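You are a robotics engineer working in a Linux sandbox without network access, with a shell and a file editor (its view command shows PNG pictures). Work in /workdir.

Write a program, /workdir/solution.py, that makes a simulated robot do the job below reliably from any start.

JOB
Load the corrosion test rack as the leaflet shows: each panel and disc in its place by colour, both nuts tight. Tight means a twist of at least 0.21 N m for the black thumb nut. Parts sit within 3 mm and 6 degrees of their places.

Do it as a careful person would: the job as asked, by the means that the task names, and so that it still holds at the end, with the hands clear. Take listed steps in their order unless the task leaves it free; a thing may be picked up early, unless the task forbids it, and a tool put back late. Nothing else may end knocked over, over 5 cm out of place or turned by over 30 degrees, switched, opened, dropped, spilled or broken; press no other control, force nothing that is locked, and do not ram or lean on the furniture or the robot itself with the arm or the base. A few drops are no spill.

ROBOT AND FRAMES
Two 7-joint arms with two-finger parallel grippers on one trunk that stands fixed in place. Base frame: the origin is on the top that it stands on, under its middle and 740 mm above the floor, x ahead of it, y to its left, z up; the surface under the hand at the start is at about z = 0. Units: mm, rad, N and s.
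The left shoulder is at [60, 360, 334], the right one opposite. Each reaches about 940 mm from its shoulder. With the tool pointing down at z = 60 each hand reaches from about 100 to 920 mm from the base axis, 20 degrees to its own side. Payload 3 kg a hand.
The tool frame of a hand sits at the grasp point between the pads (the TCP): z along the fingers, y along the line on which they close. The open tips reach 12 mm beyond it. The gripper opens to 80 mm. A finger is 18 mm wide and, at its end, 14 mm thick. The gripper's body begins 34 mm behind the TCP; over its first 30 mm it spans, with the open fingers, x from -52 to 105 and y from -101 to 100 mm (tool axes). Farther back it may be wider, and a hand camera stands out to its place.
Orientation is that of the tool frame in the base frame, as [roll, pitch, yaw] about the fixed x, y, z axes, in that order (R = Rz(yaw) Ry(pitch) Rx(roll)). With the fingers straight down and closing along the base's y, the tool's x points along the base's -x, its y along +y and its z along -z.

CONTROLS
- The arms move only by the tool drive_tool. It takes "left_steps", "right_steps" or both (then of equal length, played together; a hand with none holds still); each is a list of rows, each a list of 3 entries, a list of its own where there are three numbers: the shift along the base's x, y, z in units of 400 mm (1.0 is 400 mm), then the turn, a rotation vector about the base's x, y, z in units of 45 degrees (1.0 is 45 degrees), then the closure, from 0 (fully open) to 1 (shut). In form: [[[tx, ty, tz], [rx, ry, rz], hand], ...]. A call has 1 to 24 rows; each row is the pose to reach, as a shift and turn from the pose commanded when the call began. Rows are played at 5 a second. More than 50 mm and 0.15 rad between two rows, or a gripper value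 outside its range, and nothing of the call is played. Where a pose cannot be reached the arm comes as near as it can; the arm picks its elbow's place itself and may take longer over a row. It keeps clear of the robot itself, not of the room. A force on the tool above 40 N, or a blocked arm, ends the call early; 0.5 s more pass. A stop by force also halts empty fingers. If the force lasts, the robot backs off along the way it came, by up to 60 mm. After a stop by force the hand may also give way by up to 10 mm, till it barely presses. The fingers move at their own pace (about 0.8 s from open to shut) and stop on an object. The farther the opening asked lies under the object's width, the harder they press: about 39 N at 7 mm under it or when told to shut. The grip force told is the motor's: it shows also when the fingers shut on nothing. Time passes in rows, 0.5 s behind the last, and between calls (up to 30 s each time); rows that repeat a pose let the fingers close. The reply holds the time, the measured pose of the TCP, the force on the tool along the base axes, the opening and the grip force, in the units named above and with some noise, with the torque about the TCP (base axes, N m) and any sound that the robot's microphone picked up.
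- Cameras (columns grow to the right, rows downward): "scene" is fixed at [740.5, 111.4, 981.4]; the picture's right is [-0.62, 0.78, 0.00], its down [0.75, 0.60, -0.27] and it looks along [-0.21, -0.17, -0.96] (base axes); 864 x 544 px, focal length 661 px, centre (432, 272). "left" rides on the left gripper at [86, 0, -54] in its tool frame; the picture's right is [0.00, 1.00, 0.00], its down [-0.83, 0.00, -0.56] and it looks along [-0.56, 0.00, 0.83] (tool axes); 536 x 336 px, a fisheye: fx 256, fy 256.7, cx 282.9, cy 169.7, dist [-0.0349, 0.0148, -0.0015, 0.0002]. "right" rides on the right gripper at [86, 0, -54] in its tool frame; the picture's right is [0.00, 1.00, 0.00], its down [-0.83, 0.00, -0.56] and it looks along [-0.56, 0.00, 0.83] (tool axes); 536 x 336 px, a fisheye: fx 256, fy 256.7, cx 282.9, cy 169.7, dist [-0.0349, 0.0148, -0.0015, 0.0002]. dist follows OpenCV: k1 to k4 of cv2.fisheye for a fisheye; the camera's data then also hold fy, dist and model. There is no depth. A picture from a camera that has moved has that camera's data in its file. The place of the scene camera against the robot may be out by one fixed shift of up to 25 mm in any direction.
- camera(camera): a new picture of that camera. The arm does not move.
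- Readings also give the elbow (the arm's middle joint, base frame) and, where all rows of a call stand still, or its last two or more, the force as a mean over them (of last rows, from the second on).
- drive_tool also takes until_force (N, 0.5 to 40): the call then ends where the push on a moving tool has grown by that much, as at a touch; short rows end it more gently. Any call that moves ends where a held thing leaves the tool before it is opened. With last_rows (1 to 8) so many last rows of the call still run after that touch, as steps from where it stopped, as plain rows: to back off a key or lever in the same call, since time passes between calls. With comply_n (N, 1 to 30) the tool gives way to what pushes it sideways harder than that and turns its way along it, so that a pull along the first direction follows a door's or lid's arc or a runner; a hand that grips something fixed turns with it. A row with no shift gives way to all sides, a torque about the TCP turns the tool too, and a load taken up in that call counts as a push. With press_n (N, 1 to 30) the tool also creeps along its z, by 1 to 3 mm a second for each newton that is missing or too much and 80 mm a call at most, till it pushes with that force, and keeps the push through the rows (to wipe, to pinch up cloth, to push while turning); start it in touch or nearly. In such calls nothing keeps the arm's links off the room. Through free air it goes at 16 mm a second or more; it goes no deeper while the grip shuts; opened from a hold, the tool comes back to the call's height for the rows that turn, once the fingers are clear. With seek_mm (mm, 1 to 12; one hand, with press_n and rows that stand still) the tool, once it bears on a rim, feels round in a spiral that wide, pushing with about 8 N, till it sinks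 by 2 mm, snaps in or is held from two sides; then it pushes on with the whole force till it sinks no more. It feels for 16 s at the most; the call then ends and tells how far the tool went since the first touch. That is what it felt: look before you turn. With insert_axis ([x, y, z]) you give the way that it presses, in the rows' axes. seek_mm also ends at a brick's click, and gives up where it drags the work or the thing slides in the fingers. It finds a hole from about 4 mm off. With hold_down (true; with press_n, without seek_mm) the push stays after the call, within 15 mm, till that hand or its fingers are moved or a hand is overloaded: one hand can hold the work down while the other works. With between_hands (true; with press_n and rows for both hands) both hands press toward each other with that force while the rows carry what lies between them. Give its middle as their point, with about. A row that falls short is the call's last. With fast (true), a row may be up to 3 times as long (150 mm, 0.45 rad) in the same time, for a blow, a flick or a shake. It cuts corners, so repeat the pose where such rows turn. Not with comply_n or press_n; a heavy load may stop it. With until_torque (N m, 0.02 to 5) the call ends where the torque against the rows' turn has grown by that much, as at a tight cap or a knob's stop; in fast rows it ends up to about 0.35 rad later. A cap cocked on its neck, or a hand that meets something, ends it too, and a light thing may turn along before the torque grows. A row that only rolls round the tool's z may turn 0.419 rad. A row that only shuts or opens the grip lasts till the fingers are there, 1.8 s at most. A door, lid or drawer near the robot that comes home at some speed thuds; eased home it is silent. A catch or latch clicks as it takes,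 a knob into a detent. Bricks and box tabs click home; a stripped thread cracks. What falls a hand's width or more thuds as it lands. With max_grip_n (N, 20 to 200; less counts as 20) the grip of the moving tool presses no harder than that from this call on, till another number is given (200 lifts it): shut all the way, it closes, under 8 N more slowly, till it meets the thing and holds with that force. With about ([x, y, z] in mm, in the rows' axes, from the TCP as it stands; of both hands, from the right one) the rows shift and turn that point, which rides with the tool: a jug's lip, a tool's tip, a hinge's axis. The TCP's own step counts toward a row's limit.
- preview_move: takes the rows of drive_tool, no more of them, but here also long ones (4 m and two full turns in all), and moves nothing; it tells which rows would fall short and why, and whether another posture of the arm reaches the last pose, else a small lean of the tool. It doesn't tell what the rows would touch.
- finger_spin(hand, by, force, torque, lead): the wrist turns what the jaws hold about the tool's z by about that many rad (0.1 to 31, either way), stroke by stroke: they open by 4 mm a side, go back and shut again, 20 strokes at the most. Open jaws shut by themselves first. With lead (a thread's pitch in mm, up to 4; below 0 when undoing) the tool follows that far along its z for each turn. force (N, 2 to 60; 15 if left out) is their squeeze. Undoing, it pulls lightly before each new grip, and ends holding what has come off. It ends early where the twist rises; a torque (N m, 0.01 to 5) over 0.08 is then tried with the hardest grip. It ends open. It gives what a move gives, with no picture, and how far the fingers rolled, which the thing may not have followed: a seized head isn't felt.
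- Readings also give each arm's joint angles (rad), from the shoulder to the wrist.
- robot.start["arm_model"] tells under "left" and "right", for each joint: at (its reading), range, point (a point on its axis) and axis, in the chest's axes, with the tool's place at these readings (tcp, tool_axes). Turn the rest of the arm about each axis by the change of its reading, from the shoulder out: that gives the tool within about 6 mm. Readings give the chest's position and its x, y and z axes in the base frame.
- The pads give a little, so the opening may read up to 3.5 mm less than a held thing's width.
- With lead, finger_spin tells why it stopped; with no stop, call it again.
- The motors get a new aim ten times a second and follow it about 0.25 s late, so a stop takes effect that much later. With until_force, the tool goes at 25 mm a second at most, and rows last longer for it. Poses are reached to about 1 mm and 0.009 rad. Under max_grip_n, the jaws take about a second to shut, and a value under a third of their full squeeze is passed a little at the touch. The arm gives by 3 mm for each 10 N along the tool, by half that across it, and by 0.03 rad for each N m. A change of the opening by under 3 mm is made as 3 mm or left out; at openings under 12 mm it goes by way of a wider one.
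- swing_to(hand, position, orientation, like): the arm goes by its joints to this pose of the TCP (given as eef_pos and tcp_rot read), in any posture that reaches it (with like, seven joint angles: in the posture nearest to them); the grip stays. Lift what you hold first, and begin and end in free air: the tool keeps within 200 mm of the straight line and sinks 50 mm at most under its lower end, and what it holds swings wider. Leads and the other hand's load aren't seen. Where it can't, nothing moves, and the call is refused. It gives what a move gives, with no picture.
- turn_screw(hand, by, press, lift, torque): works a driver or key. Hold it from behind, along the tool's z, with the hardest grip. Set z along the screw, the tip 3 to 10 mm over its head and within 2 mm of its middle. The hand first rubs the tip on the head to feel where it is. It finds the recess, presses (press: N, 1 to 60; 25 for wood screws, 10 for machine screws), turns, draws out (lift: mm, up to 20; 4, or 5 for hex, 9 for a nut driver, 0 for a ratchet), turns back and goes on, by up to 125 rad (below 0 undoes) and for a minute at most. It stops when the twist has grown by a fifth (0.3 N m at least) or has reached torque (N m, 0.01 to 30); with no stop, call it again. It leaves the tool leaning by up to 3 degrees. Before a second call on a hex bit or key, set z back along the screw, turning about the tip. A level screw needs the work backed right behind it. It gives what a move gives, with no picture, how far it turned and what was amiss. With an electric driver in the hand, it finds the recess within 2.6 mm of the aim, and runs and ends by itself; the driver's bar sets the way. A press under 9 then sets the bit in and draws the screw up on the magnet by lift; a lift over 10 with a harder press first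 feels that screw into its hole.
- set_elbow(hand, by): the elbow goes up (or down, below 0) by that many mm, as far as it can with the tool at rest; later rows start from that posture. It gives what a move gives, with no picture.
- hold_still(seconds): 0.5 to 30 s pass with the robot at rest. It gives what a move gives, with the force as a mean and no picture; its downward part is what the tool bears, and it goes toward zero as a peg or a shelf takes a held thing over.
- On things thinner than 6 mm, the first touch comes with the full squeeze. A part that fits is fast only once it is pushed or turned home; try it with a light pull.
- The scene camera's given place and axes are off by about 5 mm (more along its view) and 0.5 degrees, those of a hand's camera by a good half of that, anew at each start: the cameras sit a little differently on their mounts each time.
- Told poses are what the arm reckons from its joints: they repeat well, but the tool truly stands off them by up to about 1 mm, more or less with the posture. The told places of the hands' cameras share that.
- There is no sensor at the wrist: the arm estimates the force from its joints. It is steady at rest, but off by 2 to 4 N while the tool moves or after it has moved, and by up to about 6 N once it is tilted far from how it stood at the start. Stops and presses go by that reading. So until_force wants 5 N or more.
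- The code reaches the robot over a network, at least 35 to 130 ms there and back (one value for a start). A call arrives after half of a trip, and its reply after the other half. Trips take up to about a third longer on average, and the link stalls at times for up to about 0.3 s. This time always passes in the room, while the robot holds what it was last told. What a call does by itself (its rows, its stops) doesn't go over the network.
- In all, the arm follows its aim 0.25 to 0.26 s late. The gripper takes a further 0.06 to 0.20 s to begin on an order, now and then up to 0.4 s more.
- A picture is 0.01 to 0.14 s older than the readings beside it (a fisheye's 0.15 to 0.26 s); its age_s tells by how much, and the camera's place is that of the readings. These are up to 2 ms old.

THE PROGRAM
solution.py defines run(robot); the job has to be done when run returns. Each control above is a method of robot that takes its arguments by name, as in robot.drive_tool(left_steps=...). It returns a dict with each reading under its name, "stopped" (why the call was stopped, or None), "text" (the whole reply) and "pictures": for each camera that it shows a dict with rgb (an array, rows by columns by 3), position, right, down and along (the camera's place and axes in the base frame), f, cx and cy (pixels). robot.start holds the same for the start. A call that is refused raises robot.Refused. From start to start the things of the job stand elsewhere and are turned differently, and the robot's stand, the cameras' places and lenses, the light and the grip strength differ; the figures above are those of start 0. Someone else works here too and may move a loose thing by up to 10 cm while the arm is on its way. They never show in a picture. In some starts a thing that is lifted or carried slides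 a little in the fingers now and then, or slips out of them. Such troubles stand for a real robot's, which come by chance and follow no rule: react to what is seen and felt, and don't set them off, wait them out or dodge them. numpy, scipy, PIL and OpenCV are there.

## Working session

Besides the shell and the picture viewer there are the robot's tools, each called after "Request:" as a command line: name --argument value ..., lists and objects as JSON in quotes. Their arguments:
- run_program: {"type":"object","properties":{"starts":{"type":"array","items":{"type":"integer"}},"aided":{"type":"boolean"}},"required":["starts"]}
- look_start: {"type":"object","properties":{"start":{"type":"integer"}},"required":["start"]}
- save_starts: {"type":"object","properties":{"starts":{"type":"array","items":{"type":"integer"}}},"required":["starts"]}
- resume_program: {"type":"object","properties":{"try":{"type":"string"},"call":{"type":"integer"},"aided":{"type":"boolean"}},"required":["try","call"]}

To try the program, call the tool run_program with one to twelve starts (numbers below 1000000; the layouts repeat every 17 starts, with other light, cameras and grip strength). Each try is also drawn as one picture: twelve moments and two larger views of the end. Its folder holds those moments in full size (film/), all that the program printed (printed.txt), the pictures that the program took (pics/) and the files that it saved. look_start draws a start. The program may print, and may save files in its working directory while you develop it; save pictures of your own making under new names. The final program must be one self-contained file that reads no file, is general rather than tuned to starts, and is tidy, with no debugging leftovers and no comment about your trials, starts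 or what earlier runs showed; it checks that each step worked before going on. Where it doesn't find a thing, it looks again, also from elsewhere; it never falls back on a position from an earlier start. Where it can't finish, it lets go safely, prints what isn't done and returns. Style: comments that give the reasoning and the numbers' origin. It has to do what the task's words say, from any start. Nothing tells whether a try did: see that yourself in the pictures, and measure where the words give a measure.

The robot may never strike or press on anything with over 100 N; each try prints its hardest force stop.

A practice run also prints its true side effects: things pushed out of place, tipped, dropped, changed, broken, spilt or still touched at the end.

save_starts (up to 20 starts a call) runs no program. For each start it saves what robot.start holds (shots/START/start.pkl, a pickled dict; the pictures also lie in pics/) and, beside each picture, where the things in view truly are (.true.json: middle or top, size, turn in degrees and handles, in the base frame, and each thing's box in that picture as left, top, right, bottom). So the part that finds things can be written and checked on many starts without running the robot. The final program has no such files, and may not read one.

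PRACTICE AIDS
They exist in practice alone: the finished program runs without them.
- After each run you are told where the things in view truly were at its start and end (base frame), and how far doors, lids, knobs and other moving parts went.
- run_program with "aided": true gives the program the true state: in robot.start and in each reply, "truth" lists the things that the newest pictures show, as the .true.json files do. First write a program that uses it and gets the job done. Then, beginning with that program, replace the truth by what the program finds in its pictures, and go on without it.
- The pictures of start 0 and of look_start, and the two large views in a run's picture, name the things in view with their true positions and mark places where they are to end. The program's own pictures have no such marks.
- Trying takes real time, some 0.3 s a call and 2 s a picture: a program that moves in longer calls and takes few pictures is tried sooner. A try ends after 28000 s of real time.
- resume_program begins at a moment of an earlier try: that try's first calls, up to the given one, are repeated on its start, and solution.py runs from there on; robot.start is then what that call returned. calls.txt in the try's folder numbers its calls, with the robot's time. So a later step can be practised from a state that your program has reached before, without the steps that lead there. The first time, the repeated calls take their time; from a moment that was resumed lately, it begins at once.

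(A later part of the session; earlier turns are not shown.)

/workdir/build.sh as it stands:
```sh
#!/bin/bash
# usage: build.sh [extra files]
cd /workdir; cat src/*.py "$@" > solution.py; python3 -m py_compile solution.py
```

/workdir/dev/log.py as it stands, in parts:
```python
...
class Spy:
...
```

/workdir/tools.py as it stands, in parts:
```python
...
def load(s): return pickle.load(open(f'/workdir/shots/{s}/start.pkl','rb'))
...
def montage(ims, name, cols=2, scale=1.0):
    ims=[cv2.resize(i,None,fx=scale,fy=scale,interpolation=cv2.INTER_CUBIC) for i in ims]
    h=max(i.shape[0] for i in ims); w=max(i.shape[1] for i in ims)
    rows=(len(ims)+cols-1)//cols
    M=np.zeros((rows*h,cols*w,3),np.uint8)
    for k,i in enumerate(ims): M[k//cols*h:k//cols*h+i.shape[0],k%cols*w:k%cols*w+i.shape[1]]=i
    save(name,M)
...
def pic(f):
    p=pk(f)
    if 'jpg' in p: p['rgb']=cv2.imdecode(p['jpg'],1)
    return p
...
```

```bash
cd /workdir && cat src/f_arm.py dev/log.py exp/e5.py tools.py
```

```text
# ---------------------------------------------------------------- the arms

DOWN = np.diag([-1.0, 1, -1, 1])
FULL_GAP = 80.0


def tool(place, yaw=0.0, lean=0.0):
    """A tool pose with the fingers down; a lean above 0 lifts the hand's camera."""
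    return shift(*place) @ turn(Z, yaw) @ turn(Y, lean) @ DOWN


def between(A, B, part):
    return nudge(A, twist_to(A, B) * part)


def steps_between(A, B, mm, rad):
    twist = twist_to(A, B)
    n = int(np.ceil(max(np.linalg.norm(twist[:3]) / mm, np.linalg.norm(twist[3:]) / rad, 1e-6)))
    return [nudge(A, twist * k / n) for k in range(1, n + 1)]


class Arm:
    def __init__(self, robot, side):
        self.robot, self.side = robot, side
        self.note(robot.start)
        self.opening = FULL_GAP
        self.mount = np.eye(4)
        self.held = None
        model = robot.start["arm_model"][side]
        chest = shift(*robot.start["chest position"])
        chest[:3, :3] = np.array(robot.start["chest axes"]).T
        self.zero, self.limits = np.array(model["at"]), np.array(model["range"])
        self.pivots, self.axes = apply(chest, model["point"]), unit(model["axis"]) @ chest[:3, :3].T
        self.tool_at_zero = self.pose
        self.camera = inv(self.pose) @ View(robot.start["pictures"][side]).told

    def note(self, reply):
        self.reply = reply
        self.pose = shift(*reply[self.side + "_eef_pos"])
        self.pose[:3, :3] = Rotation.from_euler("xyz", reply[self.side + "_tcp_rot"]).as_matrix()
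        self.gap = reply[self.side + "_finger_gap"]
        self.force = np.array(reply[self.side + "_contact_force"])
        self.joints = np.array(reply[self.side + "_joint angles"])
        return reply

    def forward(self, joints):
        """The tool's pose and the Jacobian at these joint angles."""
        T, pivots, axes = np.eye(4), [], []
        turns = Rotation.from_rotvec(self.axes * (joints - self.zero)[:, None]).as_matrix()
        for pivot, axis, R in zip(self.pivots, self.axes, turns):
            pivots.append(apply(T, pivot))
            axes.append(T[:3, :3] @ axis)
            link = shift(*(pivot - R @ pivot))
            link[:3, :3] = R
            T = T @ link
        T = T @ self.tool_at_zero
        return T, np.vstack([np.cross(axes, T[:3, 3] - np.array(pivots)).T, np.array(axes).T])

    def solve(self, pose, joints):
        """Joint angles for a pose, from these on and with the elbow kept up; None out of reach."""
        scale = np.array([1, 1, 1, 300, 300, 300.0])
        for _ in range(25):
            T, J = self.forward(joints)
            miss, J = twist_to(T, pose) * scale, J * scale[:, None]
            if np.linalg.norm(miss) < 1.0:
                return joints
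            back = J.T @ inv(J @ J.T + 100 * np.eye(6))
            elbow_up = -0.3 * joints * np.eye(7)[2]
            step = back @ (miss - J @ elbow_up) + elbow_up
            joints = joints + step * min(1, 0.5 / np.abs(step).max())
        return None

    def room(self, joints):
        """How far the nearest joint is from its limit; the elbow also from being stretched."""
        if joints is None:
            return -1.0
        return min((joints - self.limits[:, 0]).min(), (self.limits[:, 1] - joints).min(), joints[3] - 0.6)

    def rows(self, poses):
        twists = [twist_to(self.pose, pose) for pose in poses]
        closure = float(1 - self.opening / FULL_GAP)
        return [[(t[:3] / 400).tolist(), (t[3:] / (np.pi / 4)).tolist(), closure] for t in twists]

    def drive(self, poses, **options):
        """Play poses as rows; returns why that was stopped, or None."""
        while poses:
            now, poses = poses[:24], poses[24:]
            if poses:
                # The next call counts from the measured pose, a millimetre or two off this one's end.
                now, poses = now[:-1], now[-1:] + poses
            reply = self.note(self.robot.drive_tool(**{self.side + "_steps": self.rows(now)}, **options))
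            if reply["stopped"]:
                return reply["stopped"]
        return None

    def move(self, *poses, pace=40.0, rest=0, **options):
        """Go straight through the poses, pace mm a row, and stay for rest rows."""
        rows = [self.pose]
        for pose in poses:
            rows += steps_between(rows[-1], pose, pace, 0.13)
        return self.drive(rows[1:] + rows[-1:] * rest, **options)

    def jaws(self, opening, **options):
        self.opening = float(np.clip(opening, 0, FULL_GAP))
        return self.drive([self.pose], **options)

    def look(self):
        """A picture of the hand's camera; the arm has by then crept on, as the camera's place tells."""
        view = View(self.robot.camera(camera=self.side)["pictures"][self.side], self.mount)
        self.pose = view.told @ inv(self.camera)
        view.blockers = [make_hand(self.gap).at(self.pose)]
        return view


import pickle, time
class Spy:
    def __init__(s, robot):
        s._r = robot; s.start = robot.start; s.Refused = robot.Refused; s.n = 0; s.truth = robot.start.get('truth'); s.t = 0
    def __getattr__(s, name):
        f = getattr(s._r, name)
        def call(**kw):
            s.n += 1
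            try: r = f(**kw)
            except s.Refused as e:
                print(f'#{s.n} {name} REFUSED', e); raise
            if r.get('truth'): s.truth = r['truth']
            s.t = r.get('t', s.t)
            if name == 'camera':
                p = dict(r['pictures'][kw['camera']]); p['truth'] = r.get('truth'); p['gap'] = getattr(s, 'gaps', {}).get(kw['camera']); p['side'] = kw['camera']
                p['jpg'] = cv2.imencode('.png', p.pop('rgb'))[1]
                pickle.dump(p, open(f'p{s.n:03d}.pkl', 'wb')); print(f'#{s.n} camera {kw["camera"]}')
                return r
            if 'left_finger_gap' in r: s.gaps = {k: r[k + '_finger_gap'] for k in ('left', 'right')}
            h = kw.get('hand') or ('left' if 'left_steps' in kw else 'right')
            o = {k: (np.round(v, 2).tolist() if not isinstance(v, (str, bool)) else v) for k, v in kw.items() if not k.endswith('_steps') and k != 'hand'}
            if h + '_eef_pos' in r:
                extra = {k: v for k, v in r.items() if not k.startswith(('left', 'right', 'chest')) and k not in ('t', 'text', 'pictures', 'truth', 'stopped')}
                print(f'#{s.n} t{r["t"]} {name[:5]} {h[0]} n{len(kw.get(h + "_steps", []))} {o or ""} p{r[h + "_eef_pos"]} F{r[h + "_contact_force"]} T{r[h + "_torque"][2]} gap{r[h + "_finger_gap"]}/{r[h + "_gripper_force"]} {r["stopped"] or ""} {extra or ""}')
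            else: print(f'#{s.n} {name} {o} {r["text"]}')
            return r
        return call
def fmt(T):
    return f'{T[:3,3].round(2)} z{T[:3,2].round(3)} h{heading(T[:3,0]):.2f}'
def ftw(t): return f'{t[:3].round(2)} {np.degrees(t[3:]).round(2)}'
def aim(A,P,yaw,lean,dist):
    T=tool((0,0,0),yaw,lean); c=T@A.camera
    return shift(*(np.array(P)-c[:3,3]-c[:3,2]*dist))@T
def cal(A,rack,yaws):
    views=[]
    for yaw,lean,d in yaws:
        T=aim(A,apply(rack.pose,[0,0,40]),yaw,lean,d); T[2,3]=max(T[2,3],165)
        q=A.solve(T,A.joints); A.move(T,rest=1); views.append(A.look()); print('   q',A.joints, None if q is None else (q-A.joints).round(2))
    A.mount,rack=calibrate(rack,views); print('mount',ftw(twist_to(np.eye(4),A.mount)),'rack',fmt(rack.pose),[round(agreement(rack,[v]),2) for v in views])
    return rack
def settle(A,T,tol=0.25,n=4):
    for k in range(n):
        A.move(T,pace=20,rest=1); e=twist_to(T,A.pose); print('   settle',ftw(e))
        if np.linalg.norm(e[:3])<tol: break
def inhand(A,part,rack,others=()):
    v=A.look(); G=part.pose
    r=fit(rack,[v],prior(np.eye(4),(5,5,0.7),(0.15,0.15,2)),[part.at(A.pose@G)]+list(others))
    p=fit(part.at(A.pose@G),[v],prior(A.pose,(2,0.5,1),(1,2,1)),[])
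    print('  rack',fmt(r.pose),round(agreement(r,[v],[p]+list(others)),2),'part in hand',ftw(twist_to(G,inv(A.pose)@p.pose)),round(agreement(p,[v]),2))
    return r,part.at(inv(A.pose)@p.pose)
def run(robot):
    robot=Spy(robot); R=Arm(robot,'right'); L=Arm(robot,'left')
    rack=make_rack().at(shift(465,10))
    R.move(tool((380,-520,330)))
    print(robot.preview_move(left_steps=L.rows([tool((465,10,200),-100),tool((465,10,200),-179),tool((1200,10,200),-179)]))['text'])
    rack=cal(L,rack,[(0,20,200),(-90,-10,200),(-170,10,200)])
    L.move(tool((420,250,170),-90))
    for name,xy,slot in (('red',(385,300),0),('white',(460,215),1)):
        part=Thing('panel',SHAPES['panel'],shift(*xy,48))
        L.opening=24
        g=tool((*xy,81),-90); L.move(shift(z=70)@g); settle(L,shift(z=30)@g,1,1); v=L.look()
        part=fit(part,[v],prior(np.eye(4),(3,3,0.5),(2,2,2))); print('part',fmt(part.pose))
        g=part.pose@tool((0,0,33),-90); L.move(g,pace=15); L.jaws(0)
        G=inv(L.pose)@part.pose; part=part.at(G)
        L.move(shift(z=30)@g,pace=15); L.move(shift(z=140)@g)
        goal=lambda r,p,h: r.pose@SLOTS[slot]@shift(z=40+h)@inv(p.pose)
        T=goal(rack,part,8); L.move(shift(z=90)@T,T,rest=1)
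        for k in range(2):
            rack,part=inhand(L,part,rack); settle(L,goal(rack,part,4))
        L.move(goal(rack,part,-25),pace=3,until_force=6); print('  depth',ftw(twist_to(goal(rack,part,0),L.pose)), fmt(inv(rack.pose@SLOTS[slot])@L.pose@part.pose@shift(z=-40)))
        L.look(); L.jaws(16); L.move(L.pose@shift(z=-40)); L.look(); L.move(shift(z=60)@L.pose,tool((420,250,190),-90))
    L.move(tool((400,480,330)))
    R.move(tool((450,-150,250)))
    rack=cal(R,rack,[(170,10,200),(90,-10,200),(0,20,200)])
    z=BOSS_TOP
    for kind,xyz,h,w in (('disc',(465,-246,19.5),7.5,46),('spacer',(585,-242,16),10,20),('disc',(390,-180,19.5),7.5,46),('spacer',(548,-297,16),10,20),('disc',(465,-180,19.5),7.5,46),('spacer',(579,-349,16),10,20),('nut',(652,-11,16),5,28)):
        part=Thing(kind,SHAPES[kind],shift(*xyz)); half=part.solids[0].high[2]; yaw=90 if kind=='disc' else 0
        R.opening=w+10
        g=tool(np.add(xyz,(0,0,h)),yaw); R.move(shift(z=150)@g,shift(z=45)@g,rest=1); v=R.look()
        part=fit(slide(part,[v],grid(5,1))[0],[v],prior(np.eye(4),(3,3,0.5),(1,1,1))); print(kind,'part',fmt(part.pose))
        g=tool(part.place+(0,0,h),yaw); R.move(g,pace=15,rest=1); R.jaws(0)
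        G=inv(R.pose)@part.pose; G[1,3]=0; part=part.at(G)
        R.move(shift(z=150)@g)
        goal=lambda r,p,h: r.pose@STUDS[0]@shift(z=STUD_TOP+half+h)@turn(Z,-yaw)@inv(p.pose)
        T=goal(rack,part,8); R.move(shift(z=25)@T,T,rest=1)
        for k in range(2):
            rack,part=inhand(R,part,rack); settle(R,goal(rack,part,4))
        R.move(goal(rack,part,-min(STUD_TOP-z+2,38 if kind=='disc' else 46)),pace=5,until_force=6); print('  depth',fmt(inv(rack.pose@STUDS[0])@R.pose@part.pose@shift(z=-half)))
        R.look(); z+=2*half
        if kind=='nut': break
        R.jaws(w+8); R.look(); R.move(shift(z=165-R.pose[2,3])@R.pose)
import pickle, json, numpy as np, cv2
def load(s): return pickle.load(open(f'/workdir/shots/{s}/start.pkl','rb'))
def truth(s): return json.load(open(f'/workdir/shots/{s}/pics/000_scene.true.json'))['things']
def save(name, rgb): cv2.imwrite('/workdir/v/'+name, np.ascontiguousarray(rgb[...,::-1]))
def pk(f): return pickle.load(open(f,'rb'))
def montage(ims, name, cols=2, scale=1.0):
    ims=[cv2.resize(i,None,fx=scale,fy=scale,interpolation=cv2.INTER_CUBIC) for i in ims]
    h=max(i.shape[0] for i in ims); w=max(i.shape[1] for i in ims)
    rows=(len(ims)+cols-1)//cols
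    M=np.zeros((rows*h,cols*w,3),np.uint8)
    for k,i in enumerate(ims): M[k//cols*h:k//cols*h+i.shape[0],k%cols*w:k%cols*w+i.shape[1]]=i
    save(name,M)
class Cam:
    def __init__(s,p):
        s.p=np.array(p['position'],float); s.R=np.array([p['right'],p['down'],p['along']],float).T
        u,_,vt=np.linalg.svd(s.R); s.R=u@vt
        s.f=p['f']; s.fy=p.get('fy',p['f']); s.cx=p['cx']; s.cy=p['cy']; s.k=p.get('dist') if p.get('model')=='fisheye' else None
        s.rgb=p.get('rgb')
    def proj(s,P):
        q=(np.asarray(P,float)-s.p)@s.R
        if s.k is None: return np.stack([s.f*q[...,0]/q[...,2]+s.cx,s.fy*q[...,1]/q[...,2]+s.cy],-1)
        r=np.hypot(q[...,0],q[...,1])+1e-12; t=np.arctan2(r,q[...,2]); k=s.k
        td=t*(1+k[0]*t**2+k[1]*t**4+k[2]*t**6+k[3]*t**8)
        return np.stack([s.f*td*q[...,0]/r+s.cx,s.fy*td*q[...,1]/r+s.cy],-1)
    def ray(s,uv):
        uv=np.asarray(uv,float); x=(uv[...,0]-s.cx)/s.f; y=(uv[...,1]-s.cy)/s.fy
        if s.k is None: d=np.stack([x,y,np.ones_like(x)],-1)
        else:
            td=np.hypot(x,y)+1e-12; t=td.copy(); k=s.k
            for _ in range(8): t=td/(1+k[0]*t**2+k[1]*t**4+k[2]*t**6+k[3]*t**8)
            d=np.stack([np.sin(t)*x/td,np.sin(t)*y/td,np.cos(t)],-1)
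        d=d@s.R.T; return d/np.linalg.norm(d,axis=-1,keepdims=True)
    def on(s,uv,z):
        d=s.ray(uv); return s.p+d*((z-s.p[2])/d[...,2])[...,None]
    def warp(s,o,ex,ey,w,h,res=0.25):
        X,Y=np.meshgrid(np.arange(0,w,res),np.arange(0,h,res))
        P=np.asarray(o,float)+X[...,None]*np.asarray(ex,float)+Y[...,None]*np.asarray(ey,float)
        uv=s.proj(P).astype(np.float32)
        return cv2.remap(s.rgb,uv[...,0],uv[...,1],cv2.INTER_CUBIC)
def tri(obs):
    A=np.zeros((3,3)); b=np.zeros(3)
    for c,uv in obs:
        d=c.ray(uv); M=np.eye(3)-np.outer(d,d); A+=M; b+=M@c.p
    P=np.linalg.solve(A,b); return P,[np.round(c.proj(P)-uv,1) for c,uv in obs]
from scipy.spatial.transform import Rotation as Rot
from scipy.optimize import least_squares
from scipy import ndimage as ndi
def fixed(p,m):
    c=Cam(p); c.p=c.p+c.R@m[:3]; c.R=c.R@Rot.from_rotvec(m[3:6]).as_matrix(); return c
def circle(c,r,n=60,ax=(0,0,1)):
    ax=np.array(ax,float); ax/=np.linalg.norm(ax); e1=np.cross(ax,[0.3,1,0.1]); e1/=np.linalg.norm(e1); e2=np.cross(ax,e1)
    a=np.arange(n)*2*np.pi/n
    return np.asarray(c,float)+r*(np.cos(a)[:,None]*e1+np.sin(a)[:,None]*e2), (-np.sin(a)[:,None]*e1+np.cos(a)[:,None]*e2)
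def edges(cam,P,T,rng=5):
    uv=cam.proj(P); t=cam.proj(P+0.2*T)-uv; t/=np.linalg.norm(t,axis=1,keepdims=True); n=np.stack([t[:,1],-t[:,0]],1)
    s=np.arange(-rng-1,rng+1.01,0.25)
    G=uv[:,None]+s[None,:,None]*n[:,None]
    im=cv2.GaussianBlur(cam.rgb.astype(np.float32),(0,0),0.7)
    pr=cv2.remap(im,G[...,0].astype(np.float32),G[...,1].astype(np.float32),cv2.INTER_CUBIC)
    g=np.linalg.norm(pr[:,4:]-pr[:,:-4],axis=2); ss=s[2:-2]
    k=np.clip(g.argmax(1),1,len(ss)-2); i=np.arange(len(P))
    a,b,c=g[i,k-1],g[i,k],g[i,k+1]; d=np.clip(0.5*(a-c)/np.minimum(a-2*b+c,-1e-6),-1,1)*0.25
    ok=(b>8)&(uv[:,0]>8)&(uv[:,0]<528)&(uv[:,1]>5)&(uv[:,1]<330)&(k>1)&(k<len(ss)-2)
    return uv+(ss[k]+d)[:,None]*n,n,ok
def draw(cam,curves,box=None,sc=3):
    im=cv2.resize(cam.rgb,None,fx=sc,fy=sc,interpolation=cv2.INTER_CUBIC)
    for P in curves:
        uv=(cam.proj(P)+0.5)*sc-0.5
        for q in uv: cv2.circle(im,(int(round(q[0])),int(round(q[1]))),0,(255,0,255),-1)
    if box is not None: im=im[box[1]*sc:box[3]*sc,box[0]*sc:box[2]*sc]
    return im
def ortho(cam,o,ex,ey,w,h,res=0.2,lab=(0,0),sg=(1,1),step=10,gain=1.0):
    im=np.clip(cam.warp(o,ex,ey,w,h,res)*gain,0,255).astype(np.uint8)
    for a in np.arange(0,w,step):
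        x=int(round(a/res)); im[::6,x]=(255,255,0); cv2.putText(im,str(int(lab[0]+sg[0]*a)),(x+2,12),0,0.4,(255,255,0),1)
    for a in np.arange(0,h,step):
        y=int(round(a/res)); im[y,::6]=(255,255,0); cv2.putText(im,str(int(lab[1]+sg[1]*a)),(2,y+12),0,0.4,(255,255,0),1)
    return im
def pic(f):
    p=pk(f)
    if 'jpg' in p: p['rgb']=cv2.imdecode(p['jpg'],1)
    return p
def src():
    import glob; g={}
    exec(''.join(open(f).read() for f in sorted(glob.glob('/workdir/src/*.py')))+open('/workdir/dev/log.py').read(),g); return g
def overlay(view,things,others=(),sc=3,box=None,gain=1.0,flip=True):
    im=cv2.resize(np.clip(view.rgb*gain,0,255).astype(np.uint8),None,fx=sc,fy=sc,interpolation=cv2.INTER_CUBIC)
    for t in things:
        P=view.outline(t,[o for o in list(things)+list(others) if o is not t])[0]
        for q in view.project(P): cv2.circle(im,tuple(int(round(a)) for a in (q+.5)*sc-.5),1,(255,0,255),-1)
    if box is not None: im=im[box[1]*sc:box[3]*sc,box[0]*sc:box[2]*sc]
    return np.ascontiguousarray(im[::-1,::-1]) if flip else im
```

```bash
cd /workdir && ls runs runs/007_start0 | head -40 && cut -c1-230 runs/007_start0/printed.txt | tail -45
```

```text
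runs:
002_start1
003_start0
004_start0
005_start0
006_start18
006_start20
006_start22
006_start27
006_start30
006_start31
007_start0

runs/007_start0:
calls.txt
film
film.png
p004.pkl
p006.pkl
p008.pkl
p012.pkl
p018.pkl
p023.pkl
p029.pkl
p032.pkl
p036.pkl
p042.pkl
p047.pkl
p053.pkl
p056.pkl
p061.pkl
p063.pkl
p065.pkl
p067.pkl
p072.pkl
p077.pkl
p083.pkl
p085.pkl
p088.pkl
p093.pkl
   settle [ 0.36 -0.78 -0.7 ] [-0.03 -0.01 -0.07]
#179 camera right
  rack [465.11  10.64   1.31] z[-0.005 -0.007  1.   ] h0.04 0.57 part in hand [-0.62 -0.02 -0.13] [-0.   -0.13 -0.  ] 0.09
#180 t214.6 drive r n2  p[498.9, -85.1, 143.7] F[-1.1, 0.8, -2.3] T-0.06 gap0.0/28.8  
   settle [0.61 0.28 0.46] [ 0.03 -0.2   0.49]
#181 t215.6 drive r n2  p[497.9, -85.6, 142.4] F[-0.2, 1.1, -1.3] T-0.05 gap0.0/28.7  
   settle [-0.39 -0.22 -0.84] [ 0.43  0.09 -0.02]
#182 t216.6 drive r n2  p[498.8, -84.9, 143.4] F[-2.4, 1.3, -2.7] T-0.04 gap0.0/29.2  
   settle [0.51 0.48 0.16] [-0.26  0.2  -0.03]
#183 t217.6 drive r n2  p[497.8, -85.5, 143.5] F[-2.3, -0.4, -2.8] T-0.02 gap0.0/29.3  
   settle [-0.49 -0.12  0.26] [ 0.09 -0.2  -0.03]
#184 t219.0 drive r n9 {'until_force': 6} p[498.2, -85.3, 133.5] F[-0.9, 1.8, -2.6] T-0.11 gap0.0/29.0 stopped in row 4 (right hand): the force on the tool changed by as much as was asked; the commanded pose now lies on the row's 
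  depth [-8.0000e-02  4.0000e-02  1.1526e+02] z[-0.003 -0.001  1.   ] h-0.03
#185 camera right
#186 t220.2 drive r n1  p[498.2, -85.3, 133.5] F[-0.7, 1.7, -3.0] T-0.1 gap28.1/0.0  
#187 camera right
#188 t221.1 drive r n1  p[497.2, -86.0, 164.4] F[-1.2, -1.0, -3.6] T-0.03 gap28.1/0.1  
#189 t223.5 drive r n9  p[652.9, -10.9, 66.3] F[-0.3, 0.3, -2.5] T-0.04 gap38.0/0.0  
#190 camera right
nut part [652.29 -11.45  16.4 ] z[ 0.003 -0.     1.   ] h0.00
#191 t225.0 drive r n4  p[652.4, -11.6, 21.4] F[-0.4, 2.2, -2.7] T-0.03 gap38.0/0.1  
#192 t226.1 drive r n1  p[652.5, -11.6, 21.6] F[-0.6, 0.7, -1.8] T-0.03 gap26.7/38.5  
#193 t227.5 drive r n4  p[651.8, -12.0, 171.2] F[-1.3, 1.8, -3.4] T-0.09 gap26.7/39.2  
#194 t229.5 drive r n7  p[499.5, -84.7, 143.5] F[-0.7, 0.3, -3.7] T-0.08 gap26.7/39.0  
#195 camera right
  rack [465.82  10.71   1.31] z[-0.006 -0.005  1.   ] h0.10 0.58 part in hand [-0.95 -0.04 -1.01] [-0.18 -0.32  0.  ] 0.64
#196 t230.8 drive r n2  p[499.2, -85.0, 137.3] F[-0.7, 1.1, -2.7] T-0.06 gap26.7/39.0  
   settle [ 0.1  -0.12 -0.9 ] [ 0.01 -0.37  0.02]
#197 t231.8 drive r n2  p[499.2, -85.0, 138.4] F[-0.1, 0.7, -4.0] T-0.11 gap26.7/39.2  
   settle [ 0.1  -0.12  0.2 ] [ 0.41 -0.02  0.02]
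#198 t232.8 drive r n2  p[499.2, -84.9, 138.3] F[-1.2, 0.8, -3.4] T-0.08 gap26.7/38.7  
   settle [ 0.1  -0.02  0.1 ] [-0.29  0.03 -0.04]
#199 camera right
  rack [465.35  10.45   1.16] z[-0.005 -0.005  1.   ] h0.05 0.55 part in hand [-0.37  0.05  0.13] [-0.13  0.31 -0.  ] 0.62
#200 t234.1 drive r n2  p[498.3, -85.6, 138.2] F[-2.4, -0.1, -3.3] T0.03 gap26.7/38.8  
   settle [ 0.06 -0.43  0.03] [ 0.16 -0.09  0.01]
#201 t235.1 drive r n2  p[497.8, -84.7, 138.2] F[-1.9, -0.3, -2.7] T0.01 gap26.7/38.6  
   settle [-0.44  0.47  0.03] [ 0.16 -0.09  0.01]
#202 t236.0 drive r n2  p[498.5, -85.8, 137.9] F[-2.4, 2.5, -1.9] T-0.03 gap26.7/38.8  
   settle [ 0.26 -0.63 -0.27] [-0.2   0.31  0.06]
#203 t237.0 drive r n2  p[497.8, -85.0, 138.0] F[-1.3, 0.8, -3.6] T0.0 gap26.7/39.2  
   settle [-0.44  0.17 -0.17] [ 0.1  -0.09  0.01]
#204 t238.2 drive r n6 {'until_force': 6} p[498.8, -84.5, 133.4] F[-0.3, 0.4, -3.3] T-0.14 gap26.7/39.2 stopped in row 3 (right hand): the force on the tool changed by as much as was asked; the commanded pose now lies on the row's
  depth [  0.56   0.67 120.22] z[-0.002 -0.002  1.   ] h0.01
#205 camera right
```

View /workdir/start0/pics/000_scene.png

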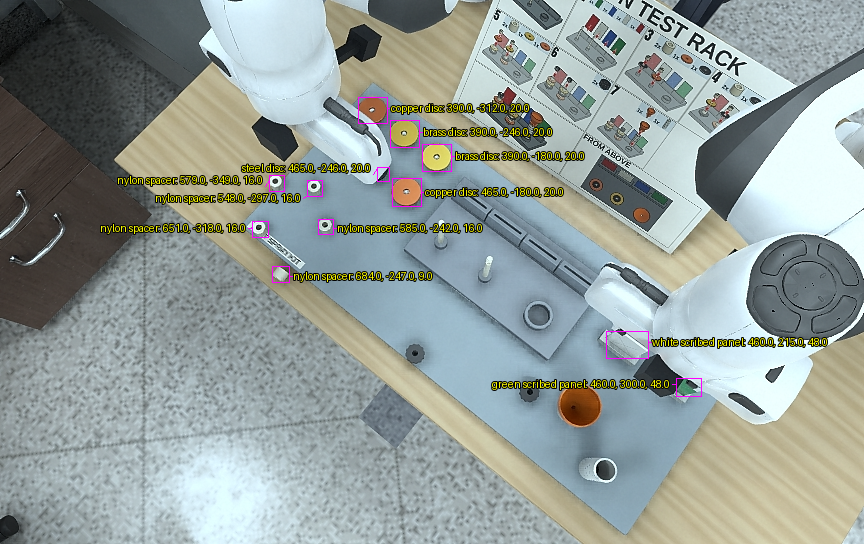

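```bash
cd /workdir && cat > exp/e6.py <<'EOF'
def run(robot):
    print(sorted(robot.start.keys()))
    robot=Spy(robot)
    def step(d,n=1,rest=0,c=1.0,r=(0,0,0),**o):
        rows=[[[d[0]/400*k/n,d[1]/400*k/n,d[2]/400*k/n],[a*k/n/45 for a in r],c] for k in range(1,n+1)]
        return robot.drive_tool(right_steps=rows+rows[-1:]*rest,**o)
    def P(r): return np.array(r['right_eef_pos']), np.degrees(np.array(r['right_tcp_rot']))
    def show(tag,r):
        p,a=P(r); print('   ',tag,p,((a+90)%180-90).round(2))
    r=step((0,0,8),2); show('up',r)
    for k in range(4): show('hold',robot.hold_still(seconds=0.5))
    for d in [(0.5,0,0)]*3+[(-0.5,0,0)]*3+[(0,0.5,0)]*3+[(0,-0.5,0)]*3+[(5,0,0),(-5,0,0),(-5,0,0),(5,0,0),(0,5,0),(0,-5,0),(0,-5,0),(0,5,0),(0,0,10),(0,0,-10)]:
        show(str(d),step(d)); show('hold',robot.hold_still(seconds=1.0))
    robot.camera(camera='right')
    r=step((0,0,-7),3); show('down',r)
    r=step((0,0,0),4,press_n=8,seek_mm=3); print(r['text'])
    robot.camera(camera='right')
    r=robot.finger_spin(hand='right',by=6.28,lead=1.25,force=15,torque=0.3); print(r['text'])
    robot.camera(camera='right')
    r=robot.finger_spin(hand='right',by=12.56,lead=1.25,force=15,torque=0.3); print(r['text'])
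    robot.camera(camera='right')
EOF
./build.sh dev/log.py exp/e6.py
```

```text
(no output)
```

Request:
resume_program --try "007_start0" --call 204

```text
start 0: the program ran to its end; ended at 382 s after 57 calls; force stops 0; side effects: none; picture: runs/008_start0/film.png
truly, at the start (base frame, mm): steel disc middle [465.0, -246.0, 20.0], turned 90.0 degrees; nylon spacer middle [400.0, -403.0, 8.0], turned -45.0 degrees; copper disc middle [390.0, -312.0, 20.0], turned 90.0 degrees; nylon spacer middle [548.0, -297.0, 16.0], turned -133.0 degrees; brass disc middle [390.0, -180.0, 20.0], turned 90.0 degrees; nylon spacer middle [651.0, -318.0, 16.0], turned -135.0 degrees; steel disc middle [465.0, -312.0, 20.0], turned 90.0 degrees; nylon spacer middle [579.0, -349.0, 16.0], turned -101.0 degrees; copper disc middle [465.0, -180.0, 20.0], turned 90.0 degrees; nylon spacer middle [684.0, -247.0, 9.0], turned -86.0 degrees; brass disc middle [390.0, -246.0, 20.0], turned 90.0 degrees; nylon spacer middle [585.0, -242.0, 16.0], turned 155.0 degrees; red scribed panel middle [385.0, 300.0, 48.0], turned 90.0 degrees; white scribed panel middle [460.0, 215.0, 48.0], turned 90.0 degrees; blue scribed panel middle [385.0, 215.0, 48.0], turned 90.0 degrees; green scribed panel middle [460.0, 300.0, 48.0], turned 90.0 degrees
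truly, at the end (base frame, mm): steel disc middle [499.0, -85.0, 41.0], turned 1.0 degrees; nylon spacer middle [400.0, -403.0, 8.0], turned -45.0 degrees; copper disc middle [390.0, -312.0, 20.0], turned 90.0 degrees; nylon spacer middle [464.0, -6.0, 34.0], turned -77.0 degrees; brass disc middle [499.0, -85.0, 46.0], turned 1.0 degrees; nylon spacer middle [651.0, -318.0, 16.0], turned -135.0 degrees; steel disc middle [465.0, -312.0, 20.0], turned 90.0 degrees; nylon spacer middle [517.0, -143.0, 16.0], turned -121.0 degrees; copper disc middle [499.0, -85.0, 51.0], turned -1.0 degrees; nylon spacer middle [684.0, -247.0, 9.0], turned -86.0 degrees; brass disc middle [390.0, -246.0, 20.0], turned 90.0 degrees; nylon spacer middle [637.0, -278.0, 16.0], turned 157.0 degrees; red scribed panel middle [409.0, -86.0, 69.0], turned 90.0 degrees; white scribed panel middle [409.0, -23.0, 69.0], turned 90.0 degrees; blue scribed panel middle [385.0, 215.0, 48.0], turned 90.0 degrees; green scribed panel middle [460.0, 300.0, 48.0], turned 90.0 degrees
9.2
right_joint angles: [0.33, 0.272, 0.218, 2.347, -0.119, 0.517, 0.642]
right_elbow: [207.9, -290.1, 617.1]
right joints allow a turn about the tool's z of: [1.571, -4.887]
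the right tool went since the first touch: [0.0, 0.0, -0.1]
chest position: [0.0, -0.0, 333.9]
chest axes: [[1.0, 0.0, 0.0], [0.0, 1.0, 0.0], [0.0, 0.0, 1.0]]
stopped in row 4 (right hand): it sank and bears again, or is held from two sides; the commanded pose is now the measured one
#53 camera right
#54 t330.3 finge r n0 {'by': 6.28, 'lead': 1.25, 'force': 15, 'torque': 0.3} p[499.3, -85.2, 119.9] F[-2.2, 0.5, -2.0] T-0.03 gap41.8/0.0  {'fingers rolled': 6.283, 'strokes': 3}
t: 330.3
left_eef_pos: [399.8, 479.5, 330.6]
left_tcp_rot: [-3.136, -0.003, 3.14]
left_contact_force: [-1.1, 0.4, 0.7]
left_mean force: [-1.07, 0.29, 0.67]
left_torque: [0.11, -0.27, -0.07]
left_finger_gap: 15.9
left_gripper_force: 0.1
left_joint angles: [-0.576, -0.597, 0.22, 2.634, 0.141, 1.103, -0.461]
left_elbow: [-23.0, 284.9, 641.1]
right_eef_pos: [499.3, -85.2, 119.9]
right_tcp_rot: [3.133, 0.01, 3.14]
right_contact_force: [-2.2, 0.5, -2.0]
right_mean force: [-2.04, 0.94, -1.9]
right_torque: [-0.06, -0.33, -0.03]
right_finger_gap: 41.8
right_gripper_force: 0.0
right_joint angles: [0.361, 0.274, 0.188, 2.347, -0.099, 0.515, 0.63]
right_elbow: [207.9, -288.2, 616.1]
chest position: [0.0, -0.0, 333.9]
chest axes: [[1.0, 0.0, 0.0], [0.0, 1.0, 0.0], [0.0, 0.0, 1.0]]
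fingers rolled: 6.283
strokes: 3
#55 camera right
#56 t381.9 finge r n0 {'by': 12.56, 'lead': 1.25, 'force': 15, 'torque': 0.3} p[499.0, -85.2, 116.4] F[-0.5, -0.6, -2.4] T0.05 gap41.8/0.0  {'fingers rolled': 12.566, 'strokes': 5}
t: 381.9
left_eef_pos: [399.8, 479.5, 330.6]
left_tcp_rot: [-3.136, -0.003, 3.14]
left_contact_force: [-1.0, 0.5, 0.7]
left_mean force: [-1.03, 0.41, 0.7]
left_torque: [0.07, -0.29, -0.05]
left_finger_gap: 15.9
left_gripper_force: 0.1
left_joint angles: [-0.576, -0.597, 0.218, 2.634, 0.141, 1.103, -0.461]
left_elbow: [-23.0, 284.9, 641.1]
right_eef_pos: [499.0, -85.2, 116.4]
right_tcp_rot: [-3.14, 0.024, -3.137]
right_contact_force: [-0.5, -0.6, -2.4]
right_mean force: [-0.64, -0.24, -2.67]
right_torque: [0.07, 0.04, 0.05]
right_finger_gap: 41.8
right_gripper_force: 0.0
right_joint angles: [0.408, 0.279, 0.145, 2.353, -0.112, 0.496, 0.641]
right_elbow: [207.0, -283.1, 615.0]
chest position: [0.0, -0.0, 333.9]
chest axes: [[1.0, 0.0, 0.0], [0.0, 1.0, 0.0], [0.0, 0.0, 1.0]]
fingers rolled: 12.566
strokes: 5
#57 camera right
```

```bash
cd /workdir && grep -v '^#.*hold_\|^left_\|^right_\|^chest' runs/008_start0/printed.txt | cut -c1-330 | sed 's/F\[.*gap26.7.*//' | head -120; python3 -c "
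from tools import *
import glob
fs=sorted(glob.glob('runs/008_start0/p*.pkl')); print(fs)
montage([np.ascontiguousarray(pic(f)['rgb'][::-1,::-1][60:260,130:380]) for f in fs],'m.png',2,2.5)"
```

```text
['arm_model', 'chest axes', 'chest position', 'left_contact_force', 'left_eef_pos', 'left_elbow', 'left_finger_gap', 'left_gripper_force', 'left_joint angles', 'left_tcp_rot', 'left_torque', 'pictures', "right joints allow a turn about the tool's z of", 'right_contact_force', 'right_eef_pos', 'right_elbow', 'right_finger_gap', '
#1 t239.2 drive r n2  p[498.2, -85.1, 141.8] 
    up [498.2 -85.1 141.8] [0.03 0.4  0.38]
    hold [498.3 -85.  141.8] [0.03 0.52 0.38]
    hold [498.3 -85.  141.9] [0.03 0.52 0.38]
    hold [498.3 -85.  141.8] [0.03 0.52 0.38]
    hold [498.3 -85.  141.9] [0.03 0.52 0.38]
#6 t244.2 drive r n1  p[498.9, -84.4, 141.9] 
    (0.5, 0, 0) [498.9 -84.4 141.9] [0.03 0.52 0.38]
    hold [498.8 -84.5 141.9] [0.03 0.52 0.38]
#8 t246.6 drive r n1  p[498.8, -84.5, 141.9] 
    (0.5, 0, 0) [498.8 -84.5 141.9] [0.03 0.52 0.38]
    hold [498.8 -84.5 141.9] [0.03 0.52 0.38]
#10 t248.9 drive r n1  p[499.7, -85.2, 141.6] 
    (0.5, 0, 0) [499.7 -85.2 141.6] [0.03 0.52 0.38]
    hold [499.6 -85.2 141.6] [0.03 0.52 0.38]
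#12 t251.2 drive r n1  p[499.6, -85.2, 141.6] 
    (-0.5, 0, 0) [499.6 -85.2 141.6] [0.03 0.52 0.38]
    hold [499.6 -85.2 141.6] [0.03 0.52 0.38]
#14 t253.6 drive r n1  p[498.9, -84.4, 141.8] 
    (-0.5, 0, 0) [498.9 -84.4 141.8] [0.03 0.52 0.38]
    hold [498.9 -84.4 141.8] [0.03 0.52 0.38]
#16 t255.9 drive r n1  p[498.2, -85.1, 141.5] 
    (-0.5, 0, 0) [498.2 -85.1 141.5] [0.03 0.52 0.38]
    hold [498.2 -85.  141.6] [0.03 0.52 0.38]
#18 t258.3 drive r n1  p[498.2, -85.0, 141.6] 
    (0, 0.5, 0) [498.2 -85.  141.6] [0.03 0.52 0.38]
    hold [498.9 -84.3 141.5] [0.03 0.52 0.38]
#20 t260.6 drive r n1  p[498.2, -83.7, 141.6] 
    (0, 0.5, 0) [498.2 -83.7 141.6] [0.03 0.52 0.38]
    hold [498.3 -83.7 141.6] [0.03 0.52 0.38]
#22 t263.0 drive r n1  p[498.3, -83.7, 141.6] 
    (0, 0.5, 0) [498.3 -83.7 141.6] [0.03 0.52 0.38]
    hold [498.3 -83.7 141.6] [0.03 0.52 0.38]
#24 t265.4 drive r n1  p[498.3, -83.7, 141.6] 
    (0, -0.5, 0) [498.3 -83.7 141.6] [0.03 0.52 0.38]
    hold [498.3 -83.7 141.6] [0.03 0.52 0.38]
#26 t267.7 drive r n1  p[498.3, -83.7, 141.6] 
    (0, -0.5, 0) [498.3 -83.7 141.6] [0.03 0.52 0.38]
    hold [498.3 -83.7 141.6] [0.03 0.52 0.38]
#28 t270.1 drive r n1  p[498.8, -84.5, 141.5] 
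    (0, -0.5, 0) [498.8 -84.5 141.5] [0.03 0.52 0.38]
    hold [498.8 -84.4 141.5] [0.03 0.52 0.38]
#30 t272.4 drive r n1  p[503.5, -84.9, 141.2] 
    (5, 0, 0) [503.5 -84.9 141.2] [0.03 0.4  0.38]
    hold [503.7 -84.8 141.4] [0.03 0.52 0.38]
#32 t274.8 drive r n1  p[498.0, -85.0, 141.3] 
    (-5, 0, 0) [498.  -85.  141.3] [0.03 0.52 0.38]
    hold [498.2 -85.  141.4] [0.03 0.52 0.38]
#34 t277.1 drive r n1  p[493.5, -84.5, 141.6] 
    (-5, 0, 0) [493.5 -84.5 141.6] [0.03 0.52 0.38]
    hold [493.5 -84.7 141.4] [0.03 0.52 0.38]
#36 t279.5 drive r n1  p[498.5, -85.2, 141.6] 
    (5, 0, 0) [498.5 -85.2 141.6] [0.03 0.4  0.38]
    hold [498.5 -85.1 141.7] [0.03 0.52 0.38]
#38 t281.8 drive r n1  p[497.9, -79.7, 141.9] 
    (0, 5, 0) [497.9 -79.7 141.9] [0.03 0.52 0.38]
    hold [498.3 -79.6 141.8] [0.03 0.52 0.38]
#40 t284.2 drive r n1  p[498.6, -84.6, 141.6] 
    (0, -5, 0) [498.6 -84.6 141.6] [0.03 0.4  0.38]
    hold [498.6 -84.5 141.7] [0.03 0.52 0.38]
#42 t286.6 drive r n1  p[497.9, -89.5, 141.5] 
    (0, -5, 0) [497.9 -89.5 141.5] [0.03 0.52 0.38]
    hold [497.8 -89.4 141.4] [0.03 0.52 0.38]
#44 t288.9 drive r n1  p[498.6, -85.2, 141.4] 
    (0, 5, 0) [498.6 -85.2 141.4] [0.03 0.4  0.38]
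    hold [498.6 -85.2 141.5] [0.03 0.52 0.38]
#46 t291.3 drive r n1  p[498.3, -85.1, 151.9] 
    (0, 0, 10) [498.3 -85.1 151.9] [0.03 0.52 0.38]
    hold [498.3 -85.1 151.6] [0.03 0.52 0.38]
#48 t293.7 drive r n1  p[498.6, -85.0, 142.1] 
    (0, 0, -10) [498.6 -85.  142.1] [0.03 0.4  0.38]
    hold [498.6 -85.  142.2] [0.03 0.52 0.38]
#50 camera right
#51 t296.5 drive r n3  p[498.6, -84.9, 134.6] 
    down [498.6 -84.9 134.6] [0.03 0.52 0.38]
#52 t302.4 drive r n4 {'press_n': 8, 'seek_mm': 3} p[499.3, -85.1, 121.7] 
t: 302.4
right joints allow a turn about the tool's z of: [1.571, -4.887]
the right tool went since the first touch: [0.0, 0.0, -0.1]
stopped in row 4 (right hand): it sank and bears again, or is held from two sides; the commanded pose is now the measured one
#53 camera right
#54 t330.3 finge r n0 {'by': 6.28, 'lead': 1.25, 'force': 15, 'torque': 0.3} p[499.3, -85.2, 119.9] F[-2.2, 0.5, -2.0] T-0.03 gap41.8/0.0  {'fingers rolled': 6.283, 'strokes': 3}
t: 330.3
fingers rolled: 6.283
strokes: 3
#55 camera right
#56 t381.9 finge r n0 {'by': 12.56, 'lead': 1.25, 'force': 15, 'torque': 0.3} p[499.0, -85.2, 116.4] F[-0.5, -0.6, -2.4] T0.05 gap41.8/0.0  {'fingers rolled': 12.566, 'strokes': 5}
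t: 381.9
fingers rolled: 12.566
strokes: 5
#57 camera right
['runs/008_start0/p050.pkl', 'runs/008_start0/p053.pkl', 'runs/008_start0/p055.pkl', 'runs/008_start0/p057.pkl']
```

View /workdir/v/m.png

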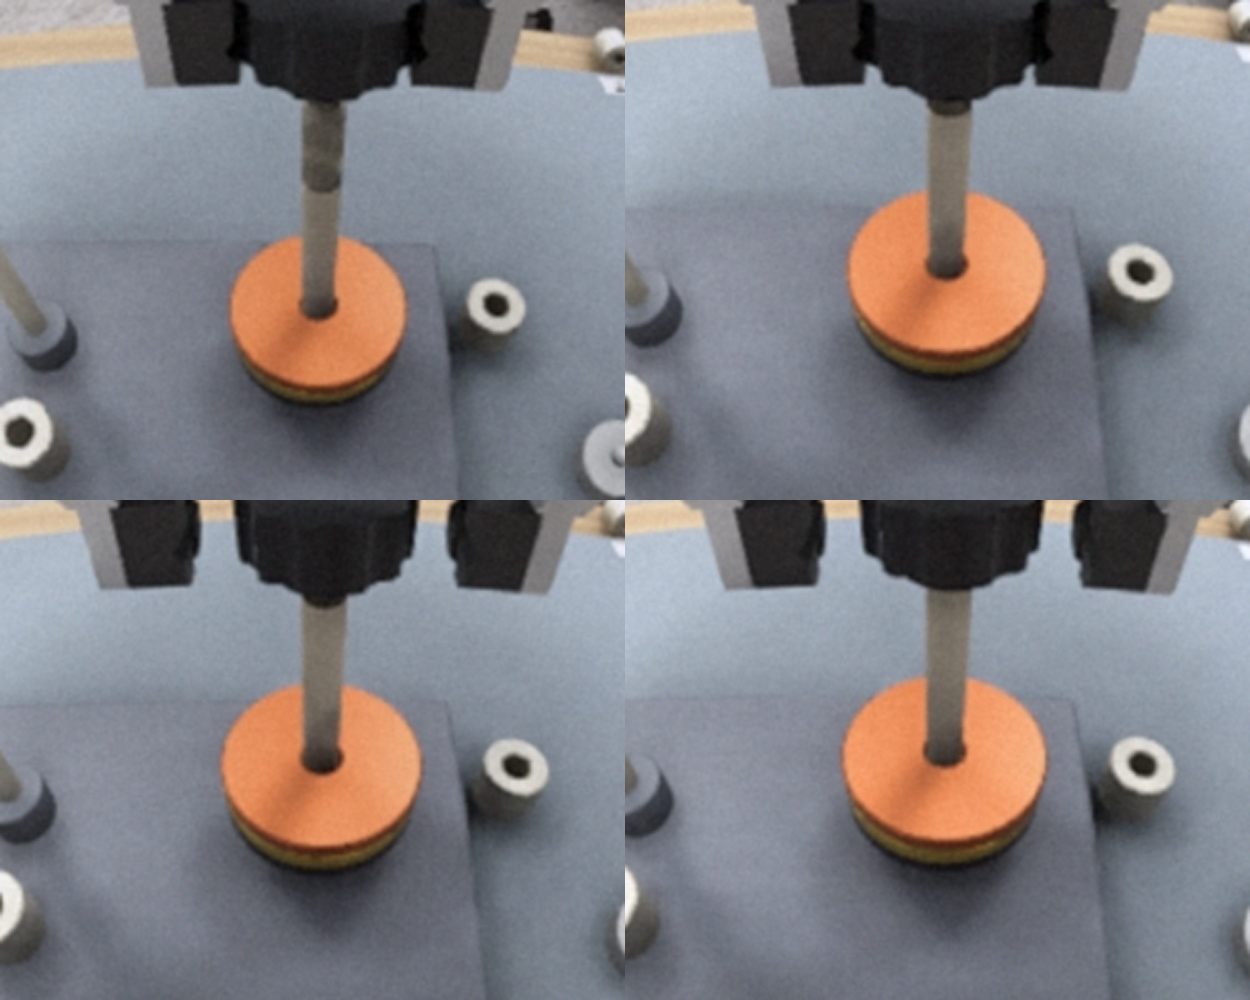

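```bash
cd /workdir
python3 -c "
from tools import *
montage([load(s)['pictures']['scene']['rgb'] for s in range(1,17)],'m.png',4,0.46)"
```

```text
(no output)
```

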